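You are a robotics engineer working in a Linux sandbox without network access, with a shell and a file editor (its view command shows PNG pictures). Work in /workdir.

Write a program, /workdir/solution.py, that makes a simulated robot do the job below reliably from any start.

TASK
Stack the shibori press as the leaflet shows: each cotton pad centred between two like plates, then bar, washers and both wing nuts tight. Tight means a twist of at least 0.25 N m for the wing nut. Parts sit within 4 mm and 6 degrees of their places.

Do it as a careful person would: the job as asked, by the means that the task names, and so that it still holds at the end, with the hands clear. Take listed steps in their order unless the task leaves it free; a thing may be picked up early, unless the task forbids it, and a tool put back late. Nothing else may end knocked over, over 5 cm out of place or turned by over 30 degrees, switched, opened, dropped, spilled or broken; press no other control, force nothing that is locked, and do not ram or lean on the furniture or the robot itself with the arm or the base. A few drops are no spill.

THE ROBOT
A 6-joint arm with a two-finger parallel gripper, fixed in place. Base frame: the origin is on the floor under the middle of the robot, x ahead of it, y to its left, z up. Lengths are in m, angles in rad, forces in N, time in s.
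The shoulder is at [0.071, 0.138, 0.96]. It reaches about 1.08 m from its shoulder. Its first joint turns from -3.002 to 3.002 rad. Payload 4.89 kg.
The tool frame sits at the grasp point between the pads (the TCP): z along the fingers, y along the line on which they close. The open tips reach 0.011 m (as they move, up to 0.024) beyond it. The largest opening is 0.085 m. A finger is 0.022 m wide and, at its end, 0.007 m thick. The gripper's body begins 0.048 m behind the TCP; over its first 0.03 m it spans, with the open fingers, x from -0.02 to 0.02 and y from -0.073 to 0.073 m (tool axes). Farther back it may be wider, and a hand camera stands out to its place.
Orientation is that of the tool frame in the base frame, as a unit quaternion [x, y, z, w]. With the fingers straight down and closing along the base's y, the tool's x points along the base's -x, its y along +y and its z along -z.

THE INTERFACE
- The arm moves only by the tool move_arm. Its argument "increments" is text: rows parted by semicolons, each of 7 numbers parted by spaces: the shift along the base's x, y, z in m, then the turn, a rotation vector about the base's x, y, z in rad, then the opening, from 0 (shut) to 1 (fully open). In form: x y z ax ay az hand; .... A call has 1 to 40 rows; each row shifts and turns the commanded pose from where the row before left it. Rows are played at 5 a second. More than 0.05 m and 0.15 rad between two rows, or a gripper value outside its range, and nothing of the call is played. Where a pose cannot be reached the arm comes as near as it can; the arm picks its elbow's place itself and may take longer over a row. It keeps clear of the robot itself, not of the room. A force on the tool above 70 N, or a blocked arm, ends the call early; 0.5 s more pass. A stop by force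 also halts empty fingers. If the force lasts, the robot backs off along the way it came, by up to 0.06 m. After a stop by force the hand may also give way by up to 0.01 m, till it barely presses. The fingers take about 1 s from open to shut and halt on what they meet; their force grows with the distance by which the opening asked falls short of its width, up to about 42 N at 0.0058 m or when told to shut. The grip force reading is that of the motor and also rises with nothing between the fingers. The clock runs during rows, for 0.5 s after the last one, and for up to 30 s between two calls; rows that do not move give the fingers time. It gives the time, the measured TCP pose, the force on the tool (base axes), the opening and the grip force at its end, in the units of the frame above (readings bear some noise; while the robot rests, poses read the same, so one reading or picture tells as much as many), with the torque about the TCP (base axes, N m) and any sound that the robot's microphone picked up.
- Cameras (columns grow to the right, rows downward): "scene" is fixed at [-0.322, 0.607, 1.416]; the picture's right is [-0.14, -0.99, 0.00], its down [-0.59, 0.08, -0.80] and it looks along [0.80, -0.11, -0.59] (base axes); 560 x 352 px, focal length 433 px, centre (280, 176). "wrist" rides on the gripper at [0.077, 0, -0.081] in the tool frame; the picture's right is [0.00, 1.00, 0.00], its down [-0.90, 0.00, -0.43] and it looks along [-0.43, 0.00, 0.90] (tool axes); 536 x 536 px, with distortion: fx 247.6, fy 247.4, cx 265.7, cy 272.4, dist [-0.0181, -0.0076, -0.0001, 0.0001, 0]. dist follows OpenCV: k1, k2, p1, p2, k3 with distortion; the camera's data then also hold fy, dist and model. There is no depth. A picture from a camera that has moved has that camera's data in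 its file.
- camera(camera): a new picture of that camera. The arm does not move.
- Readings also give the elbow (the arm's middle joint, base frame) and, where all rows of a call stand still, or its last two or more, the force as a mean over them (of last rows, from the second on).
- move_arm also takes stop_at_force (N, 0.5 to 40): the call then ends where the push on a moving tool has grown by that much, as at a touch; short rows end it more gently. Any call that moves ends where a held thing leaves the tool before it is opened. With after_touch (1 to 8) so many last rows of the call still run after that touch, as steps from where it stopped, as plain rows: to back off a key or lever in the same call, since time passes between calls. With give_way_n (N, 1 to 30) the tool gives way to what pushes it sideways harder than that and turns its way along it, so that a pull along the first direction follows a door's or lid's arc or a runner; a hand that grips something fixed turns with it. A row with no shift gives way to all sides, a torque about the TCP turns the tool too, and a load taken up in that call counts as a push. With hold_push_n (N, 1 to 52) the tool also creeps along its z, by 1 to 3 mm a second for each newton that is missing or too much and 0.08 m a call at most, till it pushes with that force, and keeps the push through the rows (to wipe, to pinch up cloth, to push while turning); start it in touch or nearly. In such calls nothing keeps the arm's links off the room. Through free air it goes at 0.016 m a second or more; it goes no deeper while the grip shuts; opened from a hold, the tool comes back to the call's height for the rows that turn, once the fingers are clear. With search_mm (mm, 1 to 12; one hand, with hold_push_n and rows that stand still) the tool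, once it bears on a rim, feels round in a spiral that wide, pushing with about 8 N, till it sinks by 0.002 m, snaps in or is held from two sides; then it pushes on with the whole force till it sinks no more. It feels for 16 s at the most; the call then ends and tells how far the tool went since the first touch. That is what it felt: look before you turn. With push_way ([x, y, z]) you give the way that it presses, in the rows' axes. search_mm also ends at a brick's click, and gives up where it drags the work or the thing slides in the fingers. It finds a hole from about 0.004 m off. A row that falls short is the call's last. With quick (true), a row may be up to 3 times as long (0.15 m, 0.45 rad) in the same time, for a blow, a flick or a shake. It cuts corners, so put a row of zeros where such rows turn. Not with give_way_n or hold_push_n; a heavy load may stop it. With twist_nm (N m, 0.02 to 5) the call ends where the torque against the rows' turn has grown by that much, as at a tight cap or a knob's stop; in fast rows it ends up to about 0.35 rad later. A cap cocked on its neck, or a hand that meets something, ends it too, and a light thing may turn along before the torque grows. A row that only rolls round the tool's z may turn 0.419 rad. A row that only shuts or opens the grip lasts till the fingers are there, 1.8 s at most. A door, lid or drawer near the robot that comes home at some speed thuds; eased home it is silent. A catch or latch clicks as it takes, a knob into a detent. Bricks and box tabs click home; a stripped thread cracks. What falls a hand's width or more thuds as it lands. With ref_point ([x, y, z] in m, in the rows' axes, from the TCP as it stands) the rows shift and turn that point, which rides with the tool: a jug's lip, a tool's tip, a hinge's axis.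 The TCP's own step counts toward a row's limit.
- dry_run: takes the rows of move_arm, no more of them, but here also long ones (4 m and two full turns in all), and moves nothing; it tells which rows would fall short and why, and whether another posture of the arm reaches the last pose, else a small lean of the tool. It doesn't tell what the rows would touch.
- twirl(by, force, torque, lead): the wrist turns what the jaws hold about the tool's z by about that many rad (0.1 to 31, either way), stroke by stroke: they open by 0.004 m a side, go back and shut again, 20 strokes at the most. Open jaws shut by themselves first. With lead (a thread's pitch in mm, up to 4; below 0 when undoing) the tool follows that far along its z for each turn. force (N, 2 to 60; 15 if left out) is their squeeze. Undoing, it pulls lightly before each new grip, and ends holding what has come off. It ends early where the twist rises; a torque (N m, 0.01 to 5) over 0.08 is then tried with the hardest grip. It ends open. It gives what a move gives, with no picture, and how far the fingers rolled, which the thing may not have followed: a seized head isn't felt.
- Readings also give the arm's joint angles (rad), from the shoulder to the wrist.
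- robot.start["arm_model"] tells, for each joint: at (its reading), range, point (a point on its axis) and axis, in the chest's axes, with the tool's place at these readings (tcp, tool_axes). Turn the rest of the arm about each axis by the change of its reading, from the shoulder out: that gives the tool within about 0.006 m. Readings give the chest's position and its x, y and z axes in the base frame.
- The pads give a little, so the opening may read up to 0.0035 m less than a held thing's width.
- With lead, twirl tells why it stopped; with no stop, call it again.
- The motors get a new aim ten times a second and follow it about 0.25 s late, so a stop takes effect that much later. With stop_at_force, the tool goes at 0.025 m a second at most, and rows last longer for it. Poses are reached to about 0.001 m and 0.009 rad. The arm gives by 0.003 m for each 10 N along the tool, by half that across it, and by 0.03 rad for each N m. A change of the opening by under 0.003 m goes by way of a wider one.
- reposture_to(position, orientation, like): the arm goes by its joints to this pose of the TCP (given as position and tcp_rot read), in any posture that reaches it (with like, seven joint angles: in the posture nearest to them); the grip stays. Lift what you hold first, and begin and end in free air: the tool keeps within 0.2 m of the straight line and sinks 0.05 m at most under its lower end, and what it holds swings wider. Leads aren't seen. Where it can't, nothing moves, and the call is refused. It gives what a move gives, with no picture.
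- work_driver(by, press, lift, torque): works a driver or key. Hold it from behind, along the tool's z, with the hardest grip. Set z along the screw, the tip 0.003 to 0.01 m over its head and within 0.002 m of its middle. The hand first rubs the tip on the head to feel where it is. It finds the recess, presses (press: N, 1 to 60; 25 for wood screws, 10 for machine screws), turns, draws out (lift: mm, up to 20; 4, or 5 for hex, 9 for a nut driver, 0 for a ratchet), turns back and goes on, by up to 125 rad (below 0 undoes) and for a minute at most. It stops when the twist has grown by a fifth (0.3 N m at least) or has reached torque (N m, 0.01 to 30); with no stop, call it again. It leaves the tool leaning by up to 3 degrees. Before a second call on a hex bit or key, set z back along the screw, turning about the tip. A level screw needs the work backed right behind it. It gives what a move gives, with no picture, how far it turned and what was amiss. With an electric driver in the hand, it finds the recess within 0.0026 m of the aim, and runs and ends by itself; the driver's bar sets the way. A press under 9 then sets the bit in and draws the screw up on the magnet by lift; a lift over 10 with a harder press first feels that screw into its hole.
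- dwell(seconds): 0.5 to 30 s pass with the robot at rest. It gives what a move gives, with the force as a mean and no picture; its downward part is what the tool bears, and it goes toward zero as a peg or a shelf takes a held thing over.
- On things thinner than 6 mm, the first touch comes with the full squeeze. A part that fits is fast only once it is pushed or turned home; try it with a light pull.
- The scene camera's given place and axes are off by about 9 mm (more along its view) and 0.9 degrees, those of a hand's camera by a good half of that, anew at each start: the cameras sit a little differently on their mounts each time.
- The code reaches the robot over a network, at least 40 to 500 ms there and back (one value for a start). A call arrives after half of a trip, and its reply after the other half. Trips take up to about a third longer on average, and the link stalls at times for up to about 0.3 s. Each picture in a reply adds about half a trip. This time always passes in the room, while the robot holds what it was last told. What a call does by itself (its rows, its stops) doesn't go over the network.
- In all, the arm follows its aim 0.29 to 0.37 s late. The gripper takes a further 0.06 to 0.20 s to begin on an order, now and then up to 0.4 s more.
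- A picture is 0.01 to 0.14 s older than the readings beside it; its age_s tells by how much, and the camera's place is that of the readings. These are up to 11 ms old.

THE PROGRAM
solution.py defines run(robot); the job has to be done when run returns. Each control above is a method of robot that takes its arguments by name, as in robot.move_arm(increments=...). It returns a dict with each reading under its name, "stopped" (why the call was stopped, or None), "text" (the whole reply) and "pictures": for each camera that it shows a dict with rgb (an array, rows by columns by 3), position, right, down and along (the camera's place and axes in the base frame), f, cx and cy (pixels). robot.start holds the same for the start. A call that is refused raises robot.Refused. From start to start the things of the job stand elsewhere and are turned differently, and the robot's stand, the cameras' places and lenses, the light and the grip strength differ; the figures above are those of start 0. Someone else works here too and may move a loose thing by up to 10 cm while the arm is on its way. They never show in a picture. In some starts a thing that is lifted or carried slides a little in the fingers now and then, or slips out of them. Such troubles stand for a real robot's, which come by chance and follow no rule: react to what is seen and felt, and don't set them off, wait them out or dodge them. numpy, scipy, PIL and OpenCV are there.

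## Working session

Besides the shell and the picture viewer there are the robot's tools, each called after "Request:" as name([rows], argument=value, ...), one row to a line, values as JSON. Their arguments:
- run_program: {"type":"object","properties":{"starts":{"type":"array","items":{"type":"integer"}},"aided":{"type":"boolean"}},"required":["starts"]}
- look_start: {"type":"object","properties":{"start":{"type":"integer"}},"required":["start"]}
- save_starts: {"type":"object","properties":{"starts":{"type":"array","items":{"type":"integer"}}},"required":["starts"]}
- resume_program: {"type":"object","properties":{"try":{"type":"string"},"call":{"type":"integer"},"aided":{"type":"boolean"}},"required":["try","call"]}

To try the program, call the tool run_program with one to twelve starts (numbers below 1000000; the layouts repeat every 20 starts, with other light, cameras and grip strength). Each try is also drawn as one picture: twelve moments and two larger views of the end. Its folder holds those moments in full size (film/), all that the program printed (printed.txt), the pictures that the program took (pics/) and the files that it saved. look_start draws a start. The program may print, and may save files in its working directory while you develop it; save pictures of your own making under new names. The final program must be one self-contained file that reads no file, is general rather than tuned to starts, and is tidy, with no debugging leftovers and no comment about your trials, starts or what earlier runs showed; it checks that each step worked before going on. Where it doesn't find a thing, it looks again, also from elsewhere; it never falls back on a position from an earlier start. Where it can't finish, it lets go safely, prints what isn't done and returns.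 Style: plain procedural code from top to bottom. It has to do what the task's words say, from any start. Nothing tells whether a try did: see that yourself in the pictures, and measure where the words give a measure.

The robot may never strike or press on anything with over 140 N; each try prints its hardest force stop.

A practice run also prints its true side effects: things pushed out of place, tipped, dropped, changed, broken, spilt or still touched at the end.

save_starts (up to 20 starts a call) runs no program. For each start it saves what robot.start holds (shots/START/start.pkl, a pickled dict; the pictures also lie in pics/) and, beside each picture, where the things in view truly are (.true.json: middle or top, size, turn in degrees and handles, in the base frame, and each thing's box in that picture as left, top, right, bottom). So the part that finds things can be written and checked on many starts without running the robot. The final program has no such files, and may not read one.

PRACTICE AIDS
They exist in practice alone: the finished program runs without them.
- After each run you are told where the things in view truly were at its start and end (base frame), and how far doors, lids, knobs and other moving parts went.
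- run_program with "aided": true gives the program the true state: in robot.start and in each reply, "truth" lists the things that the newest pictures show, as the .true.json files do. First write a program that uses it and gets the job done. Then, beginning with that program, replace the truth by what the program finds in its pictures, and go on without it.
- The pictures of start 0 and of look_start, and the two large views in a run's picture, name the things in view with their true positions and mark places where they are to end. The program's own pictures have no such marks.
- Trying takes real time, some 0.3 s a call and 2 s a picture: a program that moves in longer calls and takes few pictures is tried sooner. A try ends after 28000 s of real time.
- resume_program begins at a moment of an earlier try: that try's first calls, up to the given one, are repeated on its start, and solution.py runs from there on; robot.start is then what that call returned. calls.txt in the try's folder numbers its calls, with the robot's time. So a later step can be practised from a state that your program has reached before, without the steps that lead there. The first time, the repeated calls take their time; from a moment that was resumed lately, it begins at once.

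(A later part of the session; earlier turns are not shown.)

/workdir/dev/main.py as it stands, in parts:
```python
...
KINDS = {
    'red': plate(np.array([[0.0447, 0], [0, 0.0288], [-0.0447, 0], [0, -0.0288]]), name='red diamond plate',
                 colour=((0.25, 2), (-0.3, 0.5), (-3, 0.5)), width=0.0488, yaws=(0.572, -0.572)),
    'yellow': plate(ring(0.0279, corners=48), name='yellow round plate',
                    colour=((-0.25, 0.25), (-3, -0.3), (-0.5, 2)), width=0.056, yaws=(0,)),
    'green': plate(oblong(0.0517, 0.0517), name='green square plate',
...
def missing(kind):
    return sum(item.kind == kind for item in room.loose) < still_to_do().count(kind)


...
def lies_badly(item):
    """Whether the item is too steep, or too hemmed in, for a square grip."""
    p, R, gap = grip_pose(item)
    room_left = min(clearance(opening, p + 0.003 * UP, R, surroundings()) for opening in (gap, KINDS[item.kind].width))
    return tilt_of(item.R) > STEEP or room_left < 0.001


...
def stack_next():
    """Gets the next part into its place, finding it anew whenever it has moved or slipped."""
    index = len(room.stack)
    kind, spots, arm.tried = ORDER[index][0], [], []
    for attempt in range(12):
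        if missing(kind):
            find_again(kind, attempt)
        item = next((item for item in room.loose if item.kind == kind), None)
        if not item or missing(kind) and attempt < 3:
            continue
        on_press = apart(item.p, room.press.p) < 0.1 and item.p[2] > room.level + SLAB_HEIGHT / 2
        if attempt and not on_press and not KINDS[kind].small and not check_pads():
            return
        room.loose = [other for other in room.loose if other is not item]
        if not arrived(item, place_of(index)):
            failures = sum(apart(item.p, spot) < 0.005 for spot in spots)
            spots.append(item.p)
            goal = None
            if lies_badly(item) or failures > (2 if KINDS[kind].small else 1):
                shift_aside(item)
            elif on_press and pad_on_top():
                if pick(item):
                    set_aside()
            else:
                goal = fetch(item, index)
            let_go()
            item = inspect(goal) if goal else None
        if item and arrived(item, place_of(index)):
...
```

View /tmp/m87c.png

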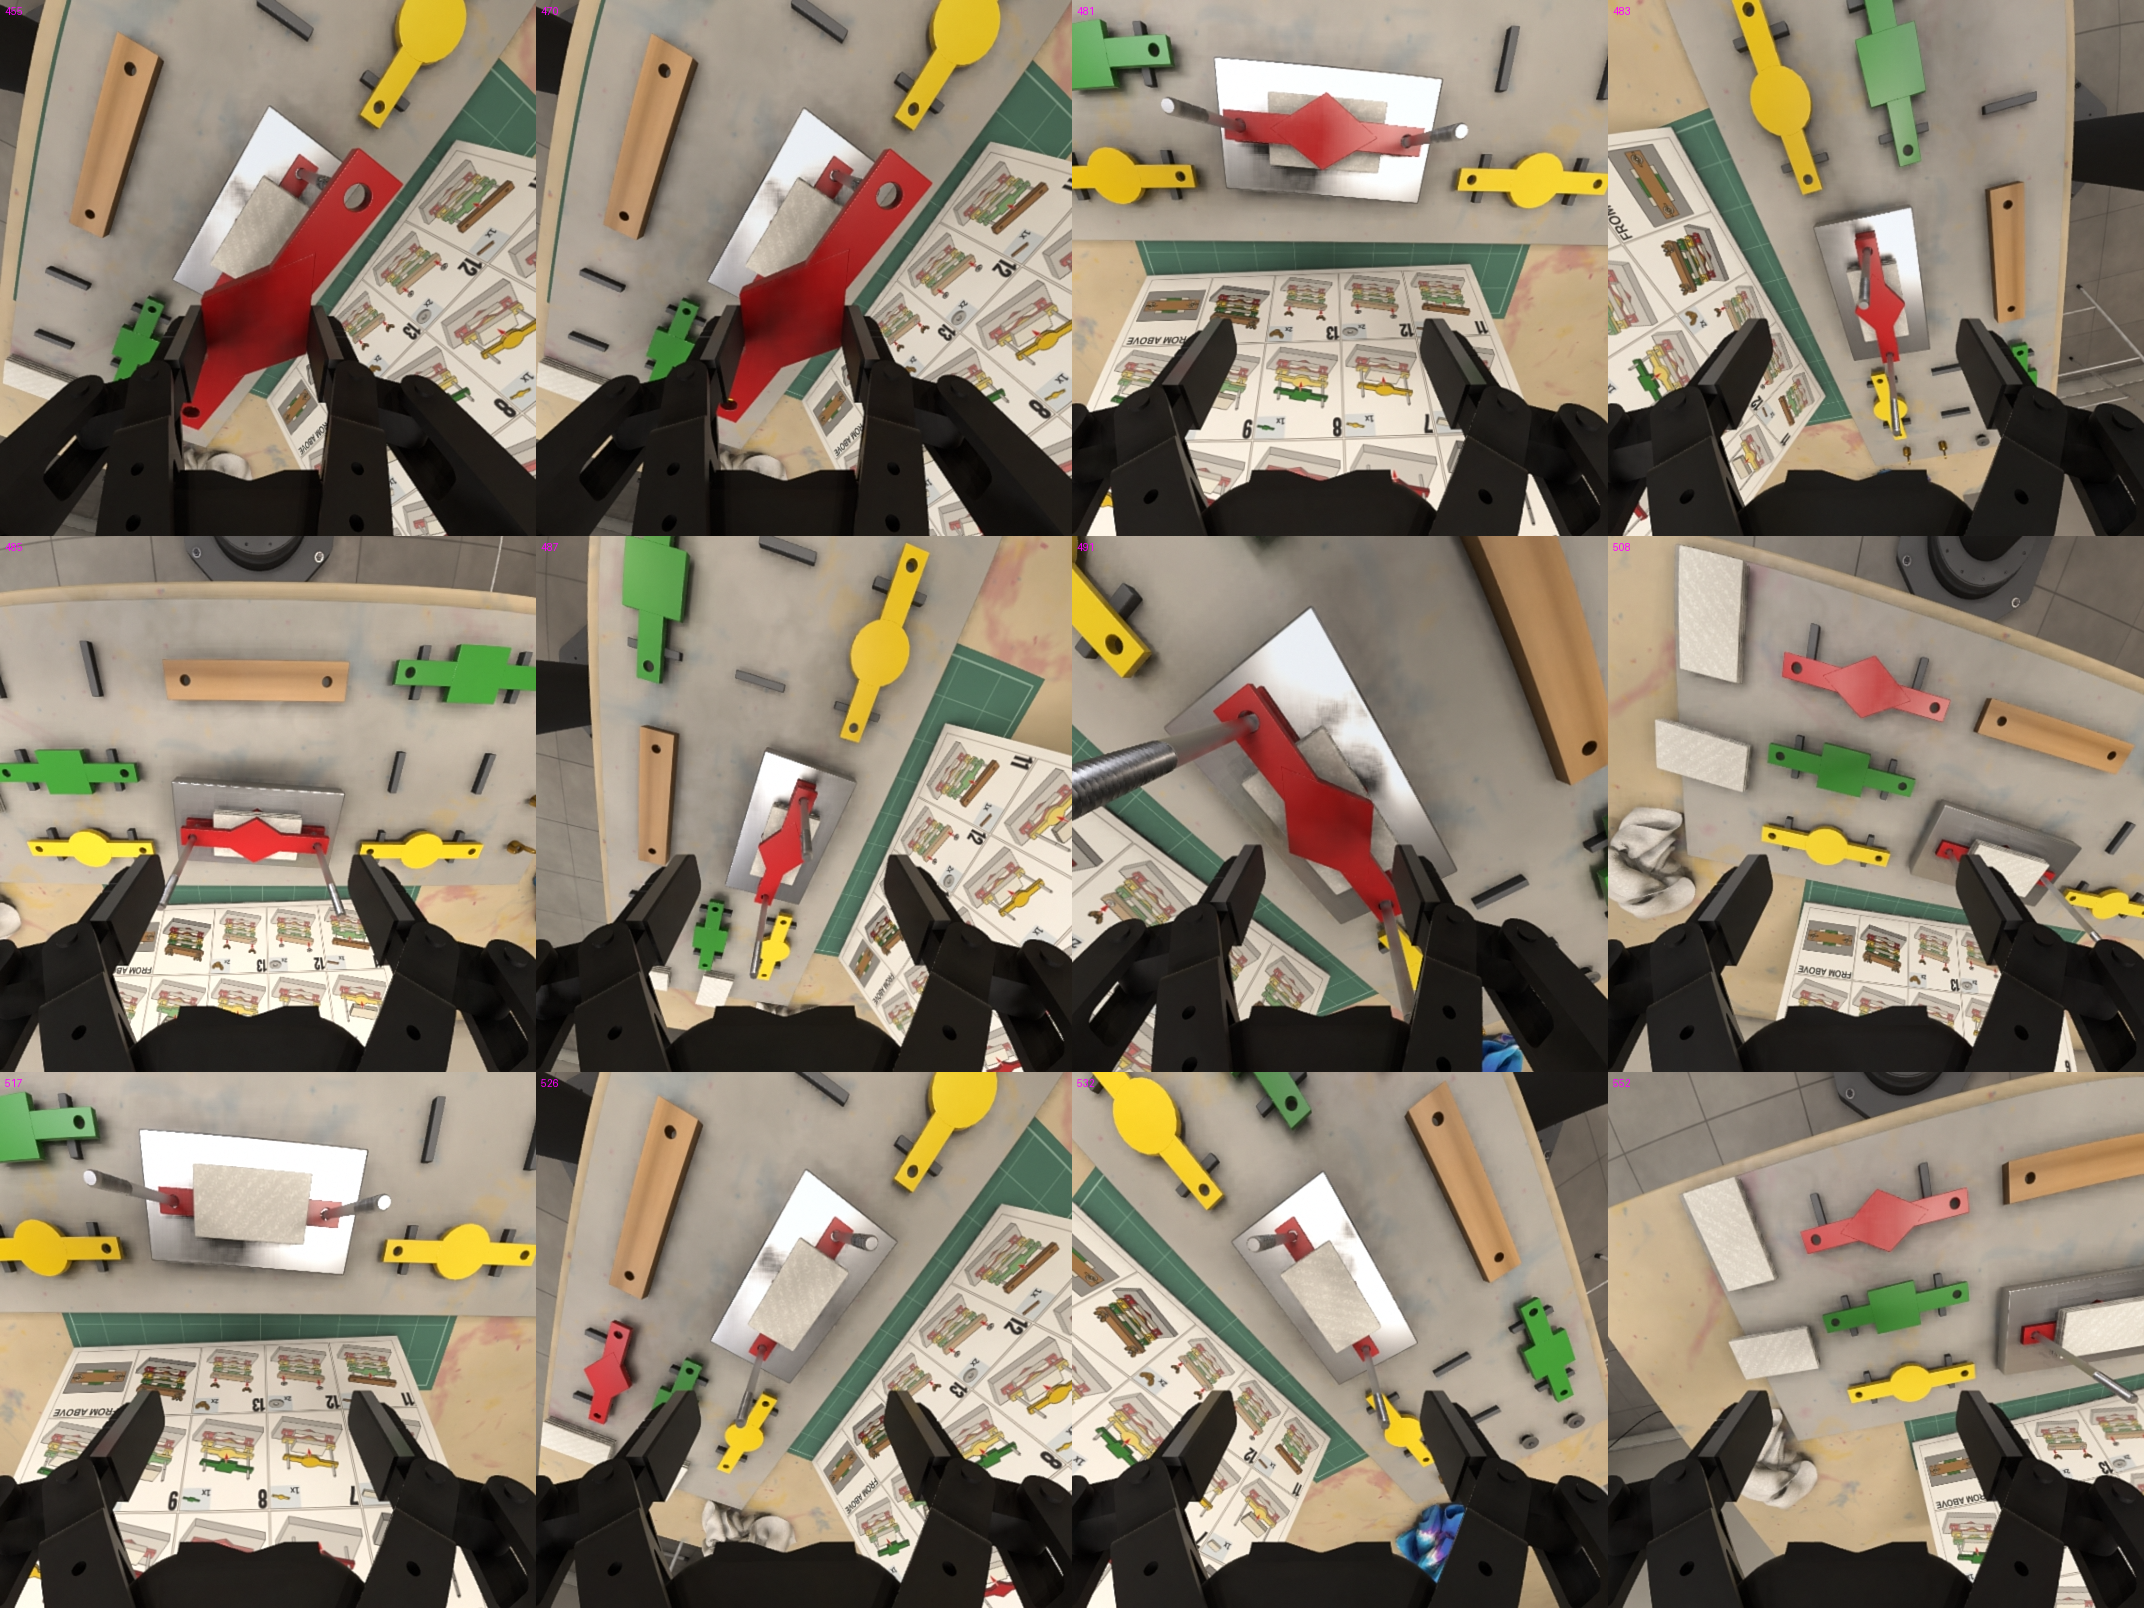

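```bash
cd /workdir; sed -n '383,433p' runs/042_start87/calls.txt | awk '{printf "%s %s %s; ", $1,$2,substr($4,1,3)}'; echo; sed -n 945,1022p solution.py; cat dev/build.sh; cat dev/resume.py | head -60
```

```text
383 1001.6 mov; 384 1002.0 cam; 385 1013.8 mov; 386 1014.1 cam; 387 1017.8 mov; 388 1018.1 cam; 389 1021.8 mov; 390 1022.2 cam; 391 1025.8 mov; 392 1026.2 cam; 393 1030.9 mov; 394 1038.2 mov; 395 1038.5 cam; 396 1040.8 mov; 397 1042.1 mov; 398 1044.0 mov; 399 1046.3 mov; 400 1048.0 mov; 401 1049.7 mov; 402 1051.6 mov; 403 1053.1 mov; 404 1055.0 mov; 405 1058.7 mov; 406 1060.6 mov; 407 1060.9 cam; 408 1063.2 mov; 409 1065.3 mov; 410 1066.6 mov; 411 1067.9 mov; 412 1069.2 mov; 413 1070.5 mov; 414 1071.8 mov; 415 1074.7 mov; 416 1082.5 mov; 417 1083.9 mov; 418 1085.3 mov; 419 1087.6 mov; 420 1089.5 mov; 421 1089.8 cam; 422 1092.0 mov; 423 1093.7 mov; 424 1095.0 mov; 425 1096.3 mov; 426 1099.0 mov; 427 1101.0 mov; 428 1103.8 mov; 429 1105.5 mov; 430 1106.8 mov; 431 1110.7 mov; 432 1111.0 cam; 433 1114.7 mov; 


def views_around(spot, round_number):
    """Pictures of a spot from above and from three sides, a little different in each round."""
    arm.gap = FULL_GAP
    out = room.yaw + np.pi / 2 + (0.0, 0.25, -0.25)[round_number % 3]
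    return [view_from(spot, 0.29, out + swing, ahead=ahead)
            for swing, ahead in ((0, 0.0), (1.3, 0.17), (0, 0.17), (-1.3, 0.17))]


def examine(kind, spot, hints, round_number):
    """Looks around a spot, again if a tilted part lies well off it, and notes the part that it finds."""
    for _ in range(2):
        item = identify(kind, views_around(spot, round_number), spot, hints)
        if not item or tilt_of(item.R) < STEEP or apart(item.p, spot) < 0.06:
            break
        spot, hints = item.p, [item]
    if item:
        room.loose = [item] + [other for other in room.loose if not overlaps(item, other)]


def overlaps(item, other, depth=0.0035):
    return any(outside(planes, points_of(item)).min() < -depth for planes in solids_of(other))


def is_new(item):
    """Whether the item is none of the known parts and has room to lie there; seen well, it may oust a loose part."""
    twins = [other for other in room.stack + room.loose if other.kind == item.kind and apart(item.p, other.p) < 0.012]
    in_the_way = [room.press] + room.stack + (room.loose if item.support < 0.7 else [])
    return (points_of(item)[:, 2].min() > room.level - BOARD_HEIGHT - 0.004
            and all(item.p[2] > twin.p[2] + 0.0075 for twin in twins)
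            and not any(overlaps(item, other) for other in in_the_way))


def propped_washers(views):
    """A washer that stands on its rim against the slab, where it shows only in views that face it; or none."""
    found = []
    for side, tilt in product(range(4), (1.0, 1.3)):
        R, (length, depth) = room.press.R @ turn(side * np.pi / 2 * UP), np.roll([0.1, 0.055], side)
        for x in np.arange(-length, length, 0.005):
            p = room.press.p + R @ [x, -depth - 0.012 * np.cos(tilt), 0.012 * np.sin(tilt)]
            item = thing('washer', p, R @ turn([tilt, 0, 0]))
            used = face_on(item, views, 0.3)
            fit([item], used, PROPPED, [room.press] + room.stack, reaches=(3, 2, 2))
            if item.support > 0.33 and len(face_on(item, used, 0.15)) == len(used) > 1:
                found.append(item)
    return sorted(found, key=lambda item: -item.support)[:1]


def find_again(kind, round_number):
    """Looks the bench over for a part of that kind that has moved or fallen, and notes what else has moved."""
    arm.gap = FULL_GAP
    views = sweep(round_number)
    if not press_unmoved(views[1], room.stack):
        find_press(views, room.stack)
    seen = [item for sort in dict.fromkeys(still_to_do())
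            for item in detect(sort, views, still_to_do().count(sort), [0.0, REST_HEIGHT], LOOSE)]
    room.loose = [old for old in room.loose if tilt_of(old.R) > STEEP
                  or any(item.kind == old.kind and apart(item.p, old.p) < 0.006 for item in seen)]
    strays = [item for item in seen if is_new(item)]
    room.loose += [item for item in strays if item.kind != kind]
    strays = [item for item in strays if item.kind == kind]
    coloured = lumps(kind, views, room.centre, (0.55, 0.3), 0.006) if kind != 'washer' else []
    examined = []
    for spot in [item.p for item in strays] + [points.mean(0) for points in coloured] + [room.press.p]:
        if missing(kind) and all(apart(spot, other) > 0.06 for other in examined):
            examined.append(spot)
            examine(kind, spot, [item for item in strays if apart(item.p, spot) < 0.1], round_number)
    if kind == 'washer' and missing(kind):
        out = room.yaw + np.pi / 2
        views += [view_from(room.press.p + along * heading(room.yaw) + across * heading(out), 0.3, out, ahead=0)
                  for along, across in ((-0.13, -0.14), (-0.13, 0.11), (0.13, 0.11), (0.13, -0.14))]
        room.loose = propped_washers(views) + room.loose


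def missing(kind):
    return sum(item.kind == kind for item in room.loose) < still_to_do().count(kind)

cd /workdir; cat dev/main.py dev/tail.py > solution.py; python3 -c "import solution"
"""usage: resume.py RUN BODYFILE [extra files] -> solution.py that restores the state saved by RUN and runs body()"""
import sys,pickle,base64,re
run,body=sys.argv[1:3]
d=pickle.load(open(f'/workdir/runs/{run}/log.pkl','rb'))
stock=[l for l in open(f'/workdir/runs/{run}/log.txt') if 'STOCK' in l][0]
items=[(k,float(a)/1e3,float(b)/1e3,float(c)/1e3,float(y)) for k,a,b,c,y in re.findall(r'(\w+)\((\S+) (\S+) (\S+) y(\S+)',stock)]
blob=base64.b64encode(pickle.dumps(dict(room=d['room'],arm=d['arm'],stock=items))).decode()
src=open('/workdir/dev/main.py').read()
src+='''

import pickle as _p0, base64 as _b0
_STATE=_p0.loads(_b0.b64decode(%r))
def _rewind(n):
    stock=[thing(k,[a,b,c],turn(np.radians(y)*UP)) for k,a,b,c,y in _STATE['stock']]
    room.rests=[thing('rests',[*i.p[:2],room.level],i.R) for i in stock if i.kind in PLATES]; room.leaflet=thing('leaflet',room.centre,turn(room.yaw*UP))
    room.homes=[i for i in stock if i.kind in ('pad','bar','nut')]
    room.stack=room.stack[:n]
    stock.sort(key=lambda i: apart(i.p,room.press.p))
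    for k,_ in ORDER[:n]: stock.pop([i.kind for i in stock].index(k))
    room.loose=stock
'''%blob+open(body).read()+'''
def run(robot):
    vars(room).update(_STATE['room']); vars(arm).update(_STATE['arm']); arm.robot=robot; arm.held=None; arm.tried=[]; room.pegs=[thing('peg',[a,b,room.level],np.eye(3)) for k,a,b,c,y in _STATE['stock'] if k=='washer']
    note(robot.start); arm.gap=arm.reading['finger_gap']
    try: body()
    except RuntimeError as e: print(e); _log('ERROR',e)
'''
for f in sys.argv[3:]: src+=open(f).read()
src+=open('/workdir/dev/tail.py').read()
open('/workdir/solution.py','w').write(src)
```

```bash
cd /workdir; python3 - <<'E'
s=open('dev/main.py').read()
a="""            if lies_badly(item) or failures > (2 if KINDS[kind].small else 1):
"""
b="""            # Where the square grip keeps failing, every other attempt lays the part down anew.
            if lies_badly(item) or failures > (2 if KINDS[kind].small else 1) and attempt % 2:
"""
assert s.count(a)==1; s=s.replace(a,b)
a="""    for attempt in range(12):
        if missing(kind):"""
assert s.count(a)==1; s=s.replace(a,a.replace('12','18'))
open('dev/main.py','w').write(s)
E
cp dev/main.py dev/main_v11.py; cp dev/main.py solution.py; diff dev/main_v10.py solution.py; python3 -c "import solution"
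```

```text
1611c1611
<     for attempt in range(12):
---
>     for attempt in range(18):
1625c1625,1626
<             if lies_badly(item) or failures > (2 if KINDS[kind].small else 1):
---
>             # Where the square grip keeps failing, every other attempt lays the part down anew.
>             if lies_badly(item) or failures > (2 if KINDS[kind].small else 1) and attempt % 2:
```

Request:
run_program(starts=[87,95,96,97,98,99,100,101,102,103,104], aided=false)

```text
start 87: the program ran to its end; ended at 1879 s after 846 calls; force stops 0; side effects: none; picture: runs/043_start87/film.png
truly, at the start (base frame, m): press base middle [0.457, 0.478, 0.824], turned -49.0 degrees; red diamond plate middle [0.253, 0.585, 0.762], turned -45.0 degrees; pleated cotton pad middle [0.59, 0.091, 0.756], turned -135.0 degrees; red diamond plate middle [0.49, 0.2, 0.762], turned -45.0 degrees; yellow round plate middle [0.327, 0.659, 0.762], turned -45.0 degrees; pleated cotton pad middle [0.692, 0.18, 0.756], turned 131.0 degrees; yellow round plate middle [0.638, 0.348, 0.762], turned -45.0 degrees; green square plate middle [0.179, 0.511, 0.762], turned -45.0 degrees; pleated cotton pad middle [0.757, 0.258, 0.756], turned -135.0 degrees; green square plate middle [0.564, 0.274, 0.762], turned -45.0 degrees; clamp bar middle [0.341, 0.362, 0.756], turned -45.0 degrees; steel washer middle [0.072, 0.61, 0.759], turned 135.0 degrees; steel washer middle [0.122, 0.659, 0.759], turned 135.0 degrees; wing nut middle [0.175, 0.712, 0.759], turned 135.0 degrees; wing nut middle [0.225, 0.762, 0.759], turned 135.0 degrees; press board middle [0.414, 0.435, 0.751], turned -45.0 degrees
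truly, at the end (base frame, m): press base middle [0.457, 0.478, 0.824], turned -49.0 degrees; red diamond plate middle [0.457, 0.478, 0.775], turned -49.0 degrees; pleated cotton pad middle [0.457, 0.479, 0.845], turned 130.0 degrees; red diamond plate middle [0.457, 0.478, 0.797], turned -49.0 degrees; yellow round plate middle [0.457, 0.479, 0.805], turned 131.0 degrees; pleated cotton pad middle [0.456, 0.477, 0.816], turned 131.0 degrees; yellow round plate middle [0.457, 0.478, 0.827], turned -49.0 degrees; green square plate middle [0.457, 0.478, 0.856], turned 131.0 degrees; pleated cotton pad middle [0.457, 0.478, 0.786], turned 131.0 degrees; green square plate middle [0.457, 0.479, 0.834], turned -49.0 degrees; clamp bar middle [0.457, 0.478, 0.867], turned -49.0 degrees; steel washer middle [0.502, 0.426, 0.876], turned -20.0 degrees; steel washer middle [0.411, 0.532, 0.876], turned 162.0 degrees; wing nut middle [0.411, 0.531, 0.887], turned 92.0 degrees; wing nut middle [0.502, 0.425, 0.887], turned 39.0 degrees; press board middle [0.414, 0.435, 0.751], turned -45.0 degrees
The green square plate slipped or did not go on; looking for it again.
The washer was not there or not gripped; looking for it again.
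The washer slipped or did not go on; looking for it again.
The press is stacked and both wing nuts are tight.

start 95: the program ran to its end; ended at 1502 s after 794 calls; force stops 0; side effects: none; picture: runs/043_start95/film.png
truly, at the start (base frame, m): press base middle [0.655, 0.506, 0.824], turned 133.0 degrees; red diamond plate middle [0.43, 0.62, 0.762], turned -45.0 degrees; pleated cotton pad middle [0.767, 0.126, 0.756], turned -135.0 degrees; red diamond plate middle [0.666, 0.235, 0.762], turned -45.0 degrees; yellow round plate middle [0.504, 0.695, 0.762], turned -45.0 degrees; pleated cotton pad middle [0.85, 0.21, 0.756], turned -135.0 degrees; yellow round plate middle [0.815, 0.384, 0.762], turned -45.0 degrees; green square plate middle [0.355, 0.546, 0.762], turned -45.0 degrees; pleated cotton pad middle [0.934, 0.293, 0.756], turned -135.0 degrees; green square plate middle [0.741, 0.309, 0.762], turned -45.0 degrees; clamp bar middle [0.512, 0.385, 0.756], turned 130.0 degrees; steel washer middle [0.249, 0.645, 0.759], turned 135.0 degrees; steel washer middle [0.299, 0.695, 0.759], turned 135.0 degrees; wing nut middle [0.352, 0.748, 0.759], turned 135.0 degrees; wing nut middle [0.401, 0.797, 0.759], turned 135.0 degrees
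truly, at the end (base frame, m): press base middle [0.655, 0.505, 0.824], turned 133.0 degrees; red diamond plate middle [0.656, 0.505, 0.775], turned -47.0 degrees; pleated cotton pad middle [0.657, 0.505, 0.845], turned 132.0 degrees; red diamond plate middle [0.656, 0.506, 0.797], turned -47.0 degrees; yellow round plate middle [0.656, 0.505, 0.827], turned 133.0 degrees; pleated cotton pad middle [0.656, 0.505, 0.816], turned 133.0 degrees; yellow round plate middle [0.656, 0.505, 0.805], turned -48.0 degrees; green square plate middle [0.656, 0.506, 0.856], turned 133.0 degrees; pleated cotton pad middle [0.656, 0.506, 0.786], turned 133.0 degrees; green square plate middle [0.656, 0.505, 0.835], turned -47.0 degrees; clamp bar middle [0.655, 0.505, 0.867], turned 132.0 degrees; steel washer middle [0.703, 0.455, 0.876], turned -26.0 degrees; steel washer middle [0.608, 0.558, 0.876], turned 26.0 degrees; wing nut middle [0.703, 0.454, 0.887], turned 79.0 degrees; wing nut middle [0.608, 0.557, 0.887], turned 71.0 degrees; press board middle [0.59, 0.47, 0.751], turned -45.0 degrees
The bar slipped or did not go on; looking for it again.
The press is stacked and both wing nuts are tight.

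start 96: the program ran to its end; ended at 1625 s after 738 calls; force stops 0; side effects: none; picture: runs/043_start96/film.png
truly, at the start (base frame, m): press base middle [0.367, 0.464, 0.824], turned -45.0 degrees; red diamond plate middle [0.177, 0.586, 0.762], turned -45.0 degrees; pleated cotton pad middle [0.511, 0.089, 0.756], turned -135.0 degrees; red diamond plate middle [0.411, 0.199, 0.762], turned -45.0 degrees; yellow round plate middle [0.252, 0.66, 0.762], turned -45.0 degrees; pleated cotton pad middle [0.595, 0.172, 0.756], turned -135.0 degrees; yellow round plate middle [0.561, 0.346, 0.762], turned -45.0 degrees; green square plate middle [0.103, 0.512, 0.762], turned -45.0 degrees; pleated cotton pad middle [0.679, 0.255, 0.756], turned -135.0 degrees; green square plate middle [0.486, 0.272, 0.762], turned -45.0 degrees; clamp bar middle [0.268, 0.333, 0.756], turned 165.0 degrees; steel washer middle [-0.003, 0.612, 0.759], turned 135.0 degrees; steel washer middle [0.047, 0.661, 0.759], turned 135.0 degrees; wing nut middle [0.101, 0.714, 0.759], turned 135.0 degrees; wing nut middle [0.151, 0.763, 0.759], turned 135.0 degrees; shibori press leaflet middle [0.593, 0.597, 0.873], turned -43.0 degrees
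truly, at the end (base frame, m): press base middle [0.367, 0.464, 0.824], turned -46.0 degrees; red diamond plate middle [0.367, 0.465, 0.775], turned -45.0 degrees; pleated cotton pad middle [0.367, 0.465, 0.845], turned 134.0 degrees; red diamond plate middle [0.368, 0.464, 0.797], turned -45.0 degrees; yellow round plate middle [0.369, 0.464, 0.827], turned 134.0 degrees; pleated cotton pad middle [0.367, 0.465, 0.786], turned 134.0 degrees; yellow round plate middle [0.369, 0.464, 0.805], turned -46.0 degrees; green square plate middle [0.367, 0.464, 0.856], turned 134.0 degrees; pleated cotton pad middle [0.368, 0.464, 0.816], turned 134.0 degrees; green square plate middle [0.368, 0.465, 0.834], turned -46.0 degrees; clamp bar middle [0.368, 0.465, 0.867], turned 134.0 degrees; steel washer middle [0.416, 0.415, 0.876], turned 20.0 degrees; steel washer middle [0.319, 0.515, 0.876], turned -160.0 degrees; wing nut middle [0.319, 0.515, 0.887], turned 76.0 degrees; wing nut middle [0.416, 0.414, 0.887], turned 87.0 degrees; press board middle [0.337, 0.435, 0.751], turned -45.0 degrees
The press is stacked and both wing nuts are tight.

start 97: the program ran to its end; ended at 1616 s after 788 calls; force stops 0; side effects: none; picture: runs/043_start97/film.png
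truly, at the start (base frame, m): press base middle [0.506, 0.491, 0.824], turned 63.0 degrees; red diamond plate middle [0.288, 0.62, 0.762], turned -45.0 degrees; pleated cotton pad middle [0.625, 0.126, 0.756], turned -135.0 degrees; red diamond plate middle [0.525, 0.235, 0.762], turned -45.0 degrees; yellow round plate middle [0.362, 0.695, 0.762], turned -45.0 degrees; pleated cotton pad middle [0.709, 0.21, 0.756], turned -135.0 degrees; yellow round plate middle [0.674, 0.384, 0.762], turned -45.0 degrees; green square plate middle [0.214, 0.546, 0.762], turned -45.0 degrees; pleated cotton pad middle [0.792, 0.293, 0.756], turned -135.0 degrees; green square plate middle [0.599, 0.309, 0.762], turned -45.0 degrees; clamp bar middle [0.377, 0.398, 0.756], turned -45.0 degrees; steel washer middle [0.108, 0.645, 0.759], turned 135.0 degrees; steel washer middle [0.157, 0.695, 0.759], turned 135.0 degrees; wing nut middle [0.21, 0.748, 0.759], turned 135.0 degrees; wing nut middle [0.26, 0.797, 0.759], turned 135.0 degrees
truly, at the end (base frame, m): press base middle [0.506, 0.491, 0.824], turned 63.0 degrees; red diamond plate middle [0.508, 0.492, 0.775], turned -117.0 degrees; pleated cotton pad middle [0.505, 0.491, 0.845], turned -118.0 degrees; red diamond plate middle [0.506, 0.491, 0.797], turned 63.0 degrees; yellow round plate middle [0.506, 0.492, 0.827], turned -118.0 degrees; pleated cotton pad middle [0.507, 0.491, 0.786], turned -117.0 degrees; yellow round plate middle [0.507, 0.492, 0.805], turned 63.0 degrees; green square plate middle [0.505, 0.491, 0.856], turned -118.0 degrees; pleated cotton pad middle [0.506, 0.492, 0.816], turned -118.0 degrees; green square plate middle [0.507, 0.491, 0.834], turned 63.0 degrees; clamp bar middle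 [0.506, 0.49, 0.867], turned 62.0 degrees; steel washer middle [0.474, 0.428, 0.876], turned 130.0 degrees; steel washer middle [0.538, 0.553, 0.876], turned 129.0 degrees; wing nut middle [0.538, 0.554, 0.887], turned 107.0 degrees; wing nut middle [0.474, 0.429, 0.887], turned 36.0 degrees; press board middle [0.449, 0.47, 0.751], turned -45.0 degrees
The press is stacked and both wing nuts are tight.

start 98: the program ran to its end; ended at 1649 s after 826 calls; force stops 0; side effects: none; picture: runs/043_start98/film.png
truly, at the start (base frame, m): press base middle [0.514, 0.465, 0.824], turned -45.0 degrees; red diamond plate middle [0.324, 0.585, 0.762], turned -45.0 degrees; pleated cotton pad middle [0.661, 0.091, 0.756], turned -135.0 degrees; red diamond plate middle [0.56, 0.2, 0.762], turned -45.0 degrees; yellow round plate middle [0.398, 0.659, 0.762], turned -45.0 degrees; pleated cotton pad middle [0.744, 0.174, 0.756], turned -135.0 degrees; yellow round plate middle [0.709, 0.348, 0.762], turned -45.0 degrees; green square plate middle [0.249, 0.511, 0.762], turned -45.0 degrees; pleated cotton pad middle [0.828, 0.258, 0.756], turned -135.0 degrees; green square plate middle [0.635, 0.274, 0.762], turned -45.0 degrees; clamp bar middle [0.412, 0.362, 0.756], turned -45.0 degrees; steel washer middle [0.143, 0.61, 0.759], turned 135.0 degrees; steel washer middle [0.193, 0.659, 0.759], turned 135.0 degrees; wing nut middle [0.246, 0.712, 0.759], turned 135.0 degrees; wing nut middle [0.295, 0.762, 0.759], turned 135.0 degrees
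truly, at the end (base frame, m): press base middle [0.514, 0.465, 0.824], turned -45.0 degrees; red diamond plate middle [0.514, 0.464, 0.775], turned -45.0 degrees; pleated cotton pad middle [0.515, 0.465, 0.845], turned 134.0 degrees; red diamond plate middle [0.514, 0.464, 0.797], turned -45.0 degrees; yellow round plate middle [0.515, 0.465, 0.827], turned 135.0 degrees; pleated cotton pad middle [0.514, 0.465, 0.786], turned 135.0 degrees; yellow round plate middle [0.514, 0.465, 0.805], turned -45.0 degrees; green square plate middle [0.515, 0.465, 0.856], turned 135.0 degrees; pleated cotton pad middle [0.515, 0.463, 0.816], turned 135.0 degrees; green square plate middle [0.513, 0.465, 0.835], turned -45.0 degrees; clamp bar middle [0.514, 0.465, 0.867], turned -45.0 degrees; steel washer middle [0.563, 0.416, 0.876], turned -9.0 degrees; steel washer middle [0.465, 0.515, 0.876], turned -15.0 degrees; wing nut middle [0.465, 0.515, 0.887], turned 82.0 degrees; wing nut middle [0.564, 0.415, 0.887], turned 82.0 degrees; press board middle [0.484, 0.435, 0.751], turned -45.0 degrees
The cotton pad was not there or not gripped; looking for it again.
The press is stacked and both wing nuts are tight.

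start 99: the program ran to its end; ended at 1490 s after 802 calls; force stops 0; side effects: none; picture: runs/043_start99/film.png
truly, at the start (base frame, m): press base middle [0.544, 0.496, 0.824], turned -44.0 degrees; red diamond plate middle [0.351, 0.614, 0.762], turned -44.0 degrees; pleated cotton pad middle [0.695, 0.124, 0.756], turned -134.0 degrees; red diamond plate middle [0.593, 0.232, 0.762], turned -44.0 degrees; yellow round plate middle [0.425, 0.689, 0.762], turned -44.0 degrees; pleated cotton pad middle [0.777, 0.209, 0.756], turned -134.0 degrees; yellow round plate middle [0.74, 0.382, 0.762], turned -44.0 degrees; green square plate middle [0.278, 0.539, 0.762], turned -44.0 degrees; pleated cotton pad middle [0.86, 0.293, 0.756], turned -134.0 degrees; green square plate middle [0.666, 0.307, 0.762], turned -44.0 degrees; clamp bar middle [0.453, 0.382, 0.756], turned -6.0 degrees; steel washer middle [0.171, 0.637, 0.759], turned 136.0 degrees; steel washer middle [0.22, 0.687, 0.759], turned 136.0 degrees; wing nut middle [0.282, 0.73, 0.759], turned 46.0 degrees; wing nut middle [0.321, 0.791, 0.759], turned 136.0 degrees; press board middle [0.514, 0.466, 0.751], turned -44.0 degrees
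truly, at the end (base frame, m): press base middle [0.544, 0.496, 0.824], turned -45.0 degrees; red diamond plate middle [0.543, 0.495, 0.775], turned -45.0 degrees; pleated cotton pad middle [0.544, 0.497, 0.845], turned 135.0 degrees; red diamond plate middle [0.544, 0.495, 0.797], turned -44.0 degrees; yellow round plate middle [0.545, 0.496, 0.805], turned 135.0 degrees; pleated cotton pad middle [0.544, 0.497, 0.786], turned 136.0 degrees; yellow round plate middle [0.544, 0.495, 0.827], turned -44.0 degrees; green square plate middle [0.544, 0.497, 0.856], turned 135.0 degrees; pleated cotton pad middle [0.543, 0.496, 0.816], turned 135.0 degrees; green square plate middle [0.544, 0.497, 0.834], turned -44.0 degrees; clamp bar middle [0.544, 0.496, 0.867], turned -44.0 degrees; steel washer middle [0.593, 0.448, 0.876], turned 23.0 degrees; steel washer middle [0.493, 0.545, 0.876], turned 24.0 degrees; wing nut middle [0.494, 0.545, 0.887], turned -102.0 degrees; wing nut middle [0.593, 0.447, 0.887], turned 57.0 degrees; press board middle [0.514, 0.466, 0.751], turned -44.0 degrees
The press is stacked and both wing nuts are tight.

start 100: the program ran to its end; ended at 2563 s after 1003 calls; force stops 0; side effects: none; picture: runs/043_start100/film.png
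truly, at the start (base frame, m): press base middle [0.599, 0.61, 0.824], turned 142.0 degrees; red diamond plate middle [0.359, 0.691, 0.762], turned -45.0 degrees; pleated cotton pad middle [0.696, 0.197, 0.756], turned -135.0 degrees; red diamond plate middle [0.596, 0.306, 0.762], turned -45.0 degrees; yellow round plate middle [0.433, 0.765, 0.762], turned -45.0 degrees; pleated cotton pad middle [0.78, 0.28, 0.756], turned -135.0 degrees; yellow round plate middle [0.744, 0.454, 0.762], turned -45.0 degrees; green square plate middle [0.285, 0.617, 0.762], turned -45.0 degrees; pleated cotton pad middle [0.864, 0.382, 0.756], turned -136.0 degrees; green square plate middle [0.67, 0.38, 0.762], turned -45.0 degrees; clamp bar middle [0.447, 0.468, 0.756], turned -45.0 degrees; steel washer middle [0.179, 0.716, 0.759], turned 135.0 degrees; steel washer middle [0.228, 0.765, 0.759], turned 135.0 degrees; wing nut middle [0.295, 0.818, 0.759], turned -129.0 degrees; wing nut middle [0.331, 0.868, 0.759], turned 135.0 degrees
truly, at the end (base frame, m): press base middle [0.599, 0.61, 0.824], turned 142.0 degrees; red diamond plate middle [0.599, 0.611, 0.775], turned -38.0 degrees; pleated cotton pad middle [0.599, 0.611, 0.845], turned 142.0 degrees; red diamond plate middle [0.6, 0.61, 0.797], turned -38.0 degrees; yellow round plate middle [0.598, 0.61, 0.826], turned 142.0 degrees; pleated cotton pad middle [0.6, 0.611, 0.815], turned 142.0 degrees; yellow round plate middle [0.6, 0.61, 0.805], turned -38.0 degrees; green square plate middle [0.599, 0.61, 0.856], turned 142.0 degrees; pleated cotton pad middle [0.599, 0.611, 0.786], turned 142.0 degrees; green square plate middle [0.599, 0.611, 0.834], turned -38.0 degrees; clamp bar middle [0.599, 0.609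, 0.867], turned -38.0 degrees; steel washer middle [0.544, 0.653, 0.876], turned -9.0 degrees; steel washer middle [0.303, 0.746, 0.76], turned 172.0 degrees; wing nut middle [0.295, 0.818, 0.759], turned -129.0 degrees; wing nut middle [0.331, 0.868, 0.759], turned 135.0 degrees; press board middle [0.52, 0.541, 0.751], turned -45.0 degrees
The green square plate slipped or did not go on; looking for it again.
The washer slipped or did not go on; looking for it again.
Not done: the washer could not be put in its place. Still to do: washer, wing nut, wing nut, tightening the wing nuts.

start 101: the program ran to its end; ended at 1487 s after 778 calls; force stops 0; side effects: none; picture: runs/043_start101/film.png
truly, at the start (base frame, m): press base middle [0.526, 0.32, 0.824], turned -102.0 degrees; red diamond plate middle [0.324, 0.444, 0.762], turned -45.0 degrees; pleated cotton pad middle [0.661, -0.051, 0.756], turned -135.0 degrees; red diamond plate middle [0.56, 0.058, 0.762], turned -45.0 degrees; yellow round plate middle [0.398, 0.518, 0.762], turned -45.0 degrees; pleated cotton pad middle [0.744, 0.033, 0.756], turned -135.0 degrees; yellow round plate middle [0.709, 0.207, 0.762], turned -45.0 degrees; green square plate middle [0.249, 0.369, 0.762], turned -45.0 degrees; pleated cotton pad middle [0.828, 0.116, 0.756], turned -135.0 degrees; green square plate middle [0.635, 0.133, 0.762], turned -45.0 degrees; clamp bar middle [0.412, 0.221, 0.756], turned -45.0 degrees; steel washer middle [0.143, 0.468, 0.759], turned 135.0 degrees; steel washer middle [0.193, 0.518, 0.759], turned 135.0 degrees; wing nut middle [0.246, 0.571, 0.759], turned 135.0 degrees; wing nut middle [0.295, 0.62, 0.759], turned 135.0 degrees; press board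 middle [0.484, 0.293, 0.751], turned -45.0 degrees
truly, at the end (base frame, m): press base middle [0.526, 0.32, 0.824], turned -102.0 degrees; red diamond plate middle [0.527, 0.319, 0.775], turned -101.0 degrees; pleated cotton pad middle [0.527, 0.319, 0.845], turned -102.0 degrees; red diamond plate middle [0.525, 0.319, 0.797], turned -102.0 degrees; yellow round plate middle [0.527, 0.318, 0.827], turned 78.0 degrees; pleated cotton pad middle [0.526, 0.319, 0.786], turned -102.0 degrees; yellow round plate middle [0.527, 0.318, 0.805], turned 79.0 degrees; green square plate middle [0.527, 0.318, 0.856], turned 78.0 degrees; pleated cotton pad middle [0.527, 0.318, 0.816], turned -102.0 degrees; green square plate middle [0.527, 0.319, 0.834], turned 78.0 degrees; clamp bar middle [0.526, 0.318, 0.867], turned 78.0 degrees; steel washer middle [0.512, 0.25, 0.876], turned 163.0 degrees; steel washer middle [0.54, 0.387, 0.876], turned 136.0 degrees; wing nut middle [0.541, 0.388, 0.887], turned 96.0 degrees; wing nut middle [0.512, 0.251, 0.887], turned 5.0 degrees; press board middle [0.484, 0.293, 0.751], turned -45.0 degrees
The press is stacked and both wing nuts are tight.

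start 102: the program ran to its end; ended at 1642 s after 844 calls; force stops 0; side effects: none; picture: runs/043_start102/film.png
truly, at the start (base frame, m): press base middle [0.573, 0.525, 0.824], turned -11.0 degrees; red diamond plate middle [0.359, 0.62, 0.762], turned -45.0 degrees; pleated cotton pad middle [0.696, 0.126, 0.756], turned -135.0 degrees; red diamond plate middle [0.596, 0.235, 0.762], turned -45.0 degrees; yellow round plate middle [0.433, 0.695, 0.762], turned -45.0 degrees; pleated cotton pad middle [0.78, 0.21, 0.756], turned -135.0 degrees; yellow round plate middle [0.744, 0.384, 0.762], turned -45.0 degrees; green square plate middle [0.285, 0.546, 0.762], turned -45.0 degrees; pleated cotton pad middle [0.863, 0.293, 0.756], turned -135.0 degrees; green square plate middle [0.67, 0.309, 0.762], turned -45.0 degrees; clamp bar middle [0.427, 0.424, 0.756], turned 163.0 degrees; steel washer middle [0.179, 0.645, 0.759], turned 135.0 degrees; steel washer middle [0.228, 0.695, 0.759], turned 135.0 degrees; wing nut middle [0.281, 0.748, 0.759], turned 135.0 degrees; wing nut middle [0.331, 0.797, 0.759], turned 135.0 degrees; press board middle [0.52, 0.47, 0.751], turned -45.0 degrees
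truly, at the end (base frame, m): press base middle [0.573, 0.524, 0.824], turned -11.0 degrees; red diamond plate middle [0.572, 0.525, 0.775], turned 169.0 degrees; pleated cotton pad middle [0.573, 0.525, 0.845], turned 169.0 degrees; red diamond plate middle [0.573, 0.524, 0.797], turned -11.0 degrees; yellow round plate middle [0.574, 0.525, 0.805], turned 169.0 degrees; pleated cotton pad middle [0.573, 0.525, 0.816], turned 169.0 degrees; yellow round plate middle [0.574, 0.525, 0.827], turned -11.0 degrees; green square plate middle [0.572, 0.526, 0.856], turned 169.0 degrees; pleated cotton pad middle [0.572, 0.524, 0.786], turned 169.0 degrees; green square plate middle [0.574, 0.525, 0.834], turned -11.0 degrees; clamp bar middle [0.573, 0.525, 0.867], turned 170.0 degrees; steel washer middle [0.641, 0.512, 0.876], turned 11.0 degrees; steel washer middle [0.503, 0.538, 0.876], turned 47.0 degrees; wing nut middle [0.641, 0.511, 0.887], turned 44.0 degrees; wing nut middle [0.504, 0.537, 0.887], turned 81.0 degrees; press board middle [0.52, 0.47, 0.751], turned -45.0 degrees
The cotton pad was not there or not gripped; looking for it again.
The cotton pad slipped or did not go on; looking for it again.
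The press is stacked and both wing nuts are tight.

start 103: the program ran to its end; ended at 1522 s after 757 calls; force stops 0; side effects: none; picture: runs/043_start103/film.png
truly, at the start (base frame, m): press base middle [0.55, 0.571, 0.824], turned -45.0 degrees; red diamond plate middle [0.359, 0.691, 0.762], turned -45.0 degrees; pleated cotton pad middle [0.696, 0.197, 0.756], turned -135.0 degrees; red diamond plate middle [0.596, 0.306, 0.762], turned -45.0 degrees; yellow round plate middle [0.433, 0.765, 0.762], turned -45.0 degrees; pleated cotton pad middle [0.78, 0.28, 0.756], turned -135.0 degrees; yellow round plate middle [0.744, 0.454, 0.762], turned -45.0 degrees; green square plate middle [0.285, 0.617, 0.762], turned -45.0 degrees; pleated cotton pad middle [0.863, 0.364, 0.756], turned -135.0 degrees; green square plate middle [0.67, 0.38, 0.762], turned -45.0 degrees; clamp bar middle [0.447, 0.468, 0.756], turned -45.0 degrees; steel washer middle [0.179, 0.716, 0.759], turned 135.0 degrees; steel washer middle [0.228, 0.765, 0.759], turned 135.0 degrees; wing nut middle [0.301, 0.812, 0.759], turned -42.0 degrees; wing nut middle [0.322, 0.851, 0.759], turned 72.0 degrees
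truly, at the end (base frame, m): press base middle [0.549, 0.571, 0.824], turned -45.0 degrees; red diamond plate middle [0.55, 0.571, 0.775], turned -45.0 degrees; pleated cotton pad middle [0.55, 0.57, 0.845], turned 134.0 degrees; red diamond plate middle [0.549, 0.571, 0.797], turned -45.0 degrees; yellow round plate middle [0.55, 0.571, 0.805], turned 135.0 degrees; pleated cotton pad middle [0.549, 0.571, 0.786], turned 135.0 degrees; yellow round plate middle [0.55, 0.57, 0.826], turned -45.0 degrees; green square plate middle [0.55, 0.571, 0.856], turned 135.0 degrees; pleated cotton pad middle [0.55, 0.57, 0.816], turned 135.0 degrees; green square plate middle [0.55, 0.57, 0.834], turned -45.0 degrees; clamp bar middle [0.55, 0.571, 0.867], turned -45.0 degrees; steel washer middle [0.598, 0.522, 0.876], turned -20.0 degrees; steel washer middle [0.501, 0.621, 0.876], turned 23.0 degrees; wing nut middle [0.5, 0.621, 0.887], turned -100.0 degrees; wing nut middle [0.598, 0.521, 0.887], turned 42.0 degrees; press board middle [0.52, 0.541, 0.751], turned -45.0 degrees
The press is stacked and both wing nuts are tight.

start 104: the program ran to its end; ended at 1932 s after 898 calls; force stops 0; side effects: none; picture: runs/043_start104/film.png
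truly, at the start (base frame, m): press base middle [0.479, 0.359, 0.824], turned -45.0 degrees; red diamond plate middle [0.288, 0.479, 0.762], turned -45.0 degrees; pleated cotton pad middle [0.625, -0.015, 0.756], turned -135.0 degrees; red diamond plate middle [0.525, 0.094, 0.762], turned -45.0 degrees; yellow round plate middle [0.362, 0.553, 0.762], turned -45.0 degrees; pleated cotton pad middle [0.709, 0.068, 0.756], turned -135.0 degrees; yellow round plate middle [0.674, 0.242, 0.762], turned -45.0 degrees; green square plate middle [0.214, 0.405, 0.762], turned -45.0 degrees; pleated cotton pad middle [0.792, 0.152, 0.756], turned -135.0 degrees; green square plate middle [0.599, 0.168, 0.762], turned -45.0 degrees; clamp bar middle [0.353, 0.254, 0.756], turned 168.0 degrees; steel washer middle [0.108, 0.504, 0.759], turned 135.0 degrees; steel washer middle [0.157, 0.553, 0.759], turned 135.0 degrees; wing nut middle [0.21, 0.606, 0.759], turned 135.0 degrees; wing nut middle [0.26, 0.656, 0.759], turned 135.0 degrees; press board middle [0.449, 0.329, 0.751], turned -45.0 degrees
truly, at the end (base frame, m): press base middle [0.48, 0.359, 0.824], turned -45.0 degrees; red diamond plate middle [0.48, 0.359, 0.775], turned -45.0 degrees; pleated cotton pad middle [0.478, 0.36, 0.845], turned 134.0 degrees; red diamond plate middle [0.48, 0.357, 0.797], turned -46.0 degrees; yellow round plate middle [0.479, 0.36, 0.805], turned 135.0 degrees; pleated cotton pad middle [0.48, 0.359, 0.786], turned -45.0 degrees; yellow round plate middle [0.479, 0.359, 0.827], turned -45.0 degrees; green square plate middle [0.478, 0.359, 0.856], turned 135.0 degrees; pleated cotton pad middle [0.479, 0.359, 0.816], turned 135.0 degrees; green square plate middle [0.479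, 0.358, 0.835], turned -45.0 degrees; clamp bar middle [0.479, 0.359, 0.867], turned 135.0 degrees; steel washer middle [0.529, 0.309, 0.876], turned 99.0 degrees; steel washer middle [0.43, 0.407, 0.876], turned 22.0 degrees; wing nut middle [0.43, 0.408, 0.887], turned 32.0 degrees; wing nut middle [0.529, 0.309, 0.888], turned 130.0 degrees; press board middle [0.449, 0.329, 0.751], turned -45.0 degrees
The cotton pad was not there or not gripped; looking for it again.
The cotton pad slipped or did not go on; looking for it again.
The press is stacked and both wing nuts are tight.
```

```bash
cd /workdir; cmp solution.py dev/main_v11.py && cmp solution.py runs/043_start104/solution.py && echo "same as tested"; grep -nE "open\(|pickle|truth|\.save|imwrite" solution.py; ls runs/043_start100/pics | grep png | tail -12 | tr '\n' ' '
```

```text
same as tested
976_wrist.png 978_wrist.png 980_wrist.png 982_wrist.png 984_wrist.png 986_wrist.png 988_wrist.png 990_wrist.png 992_wrist.png 994_wrist.png 997_wrist.png 999_wrist.png 
```

View /workdir/runs/043_start100/film.png

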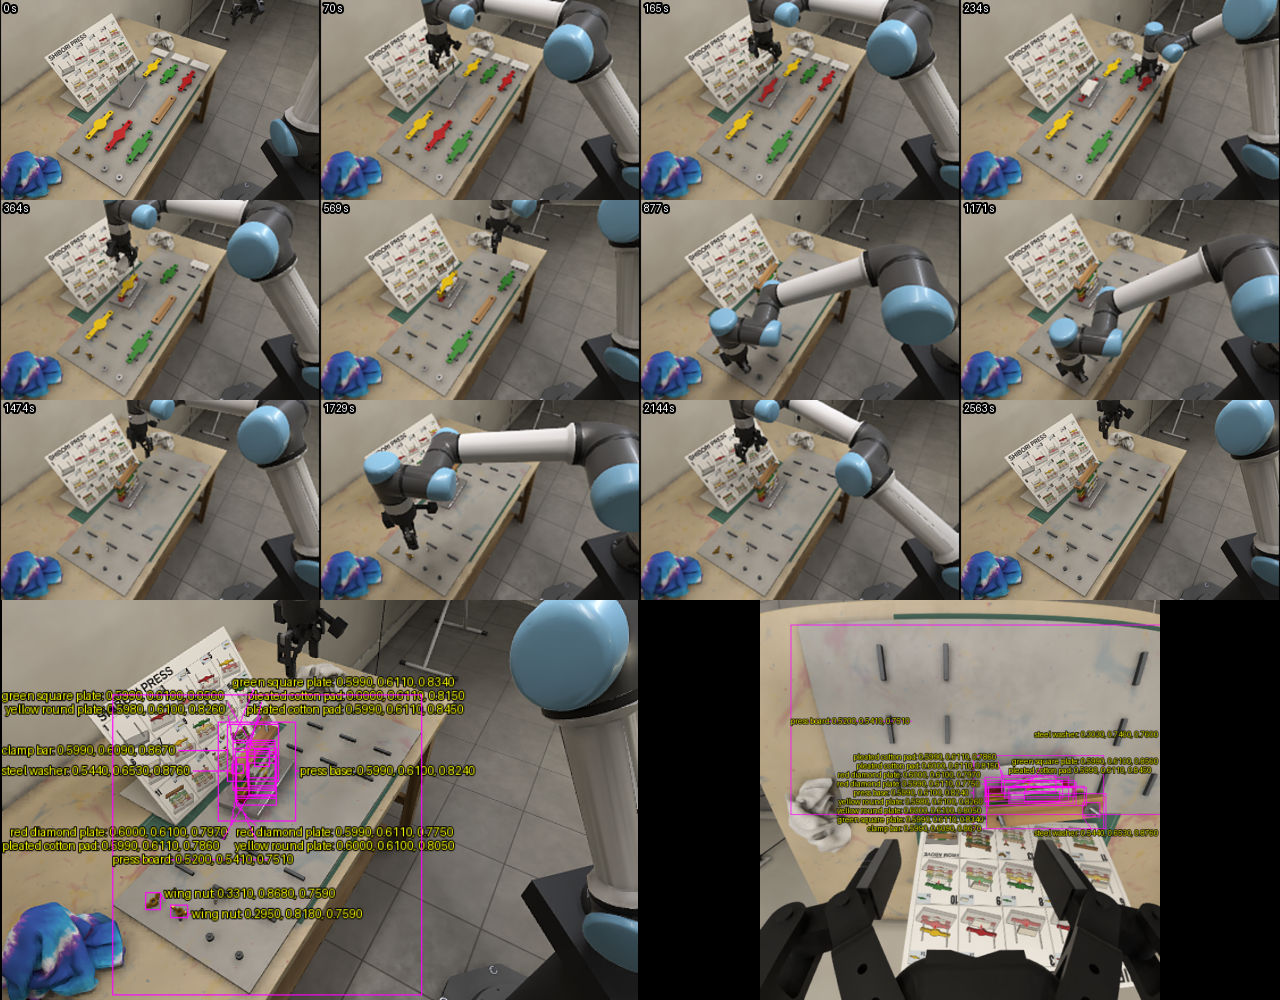

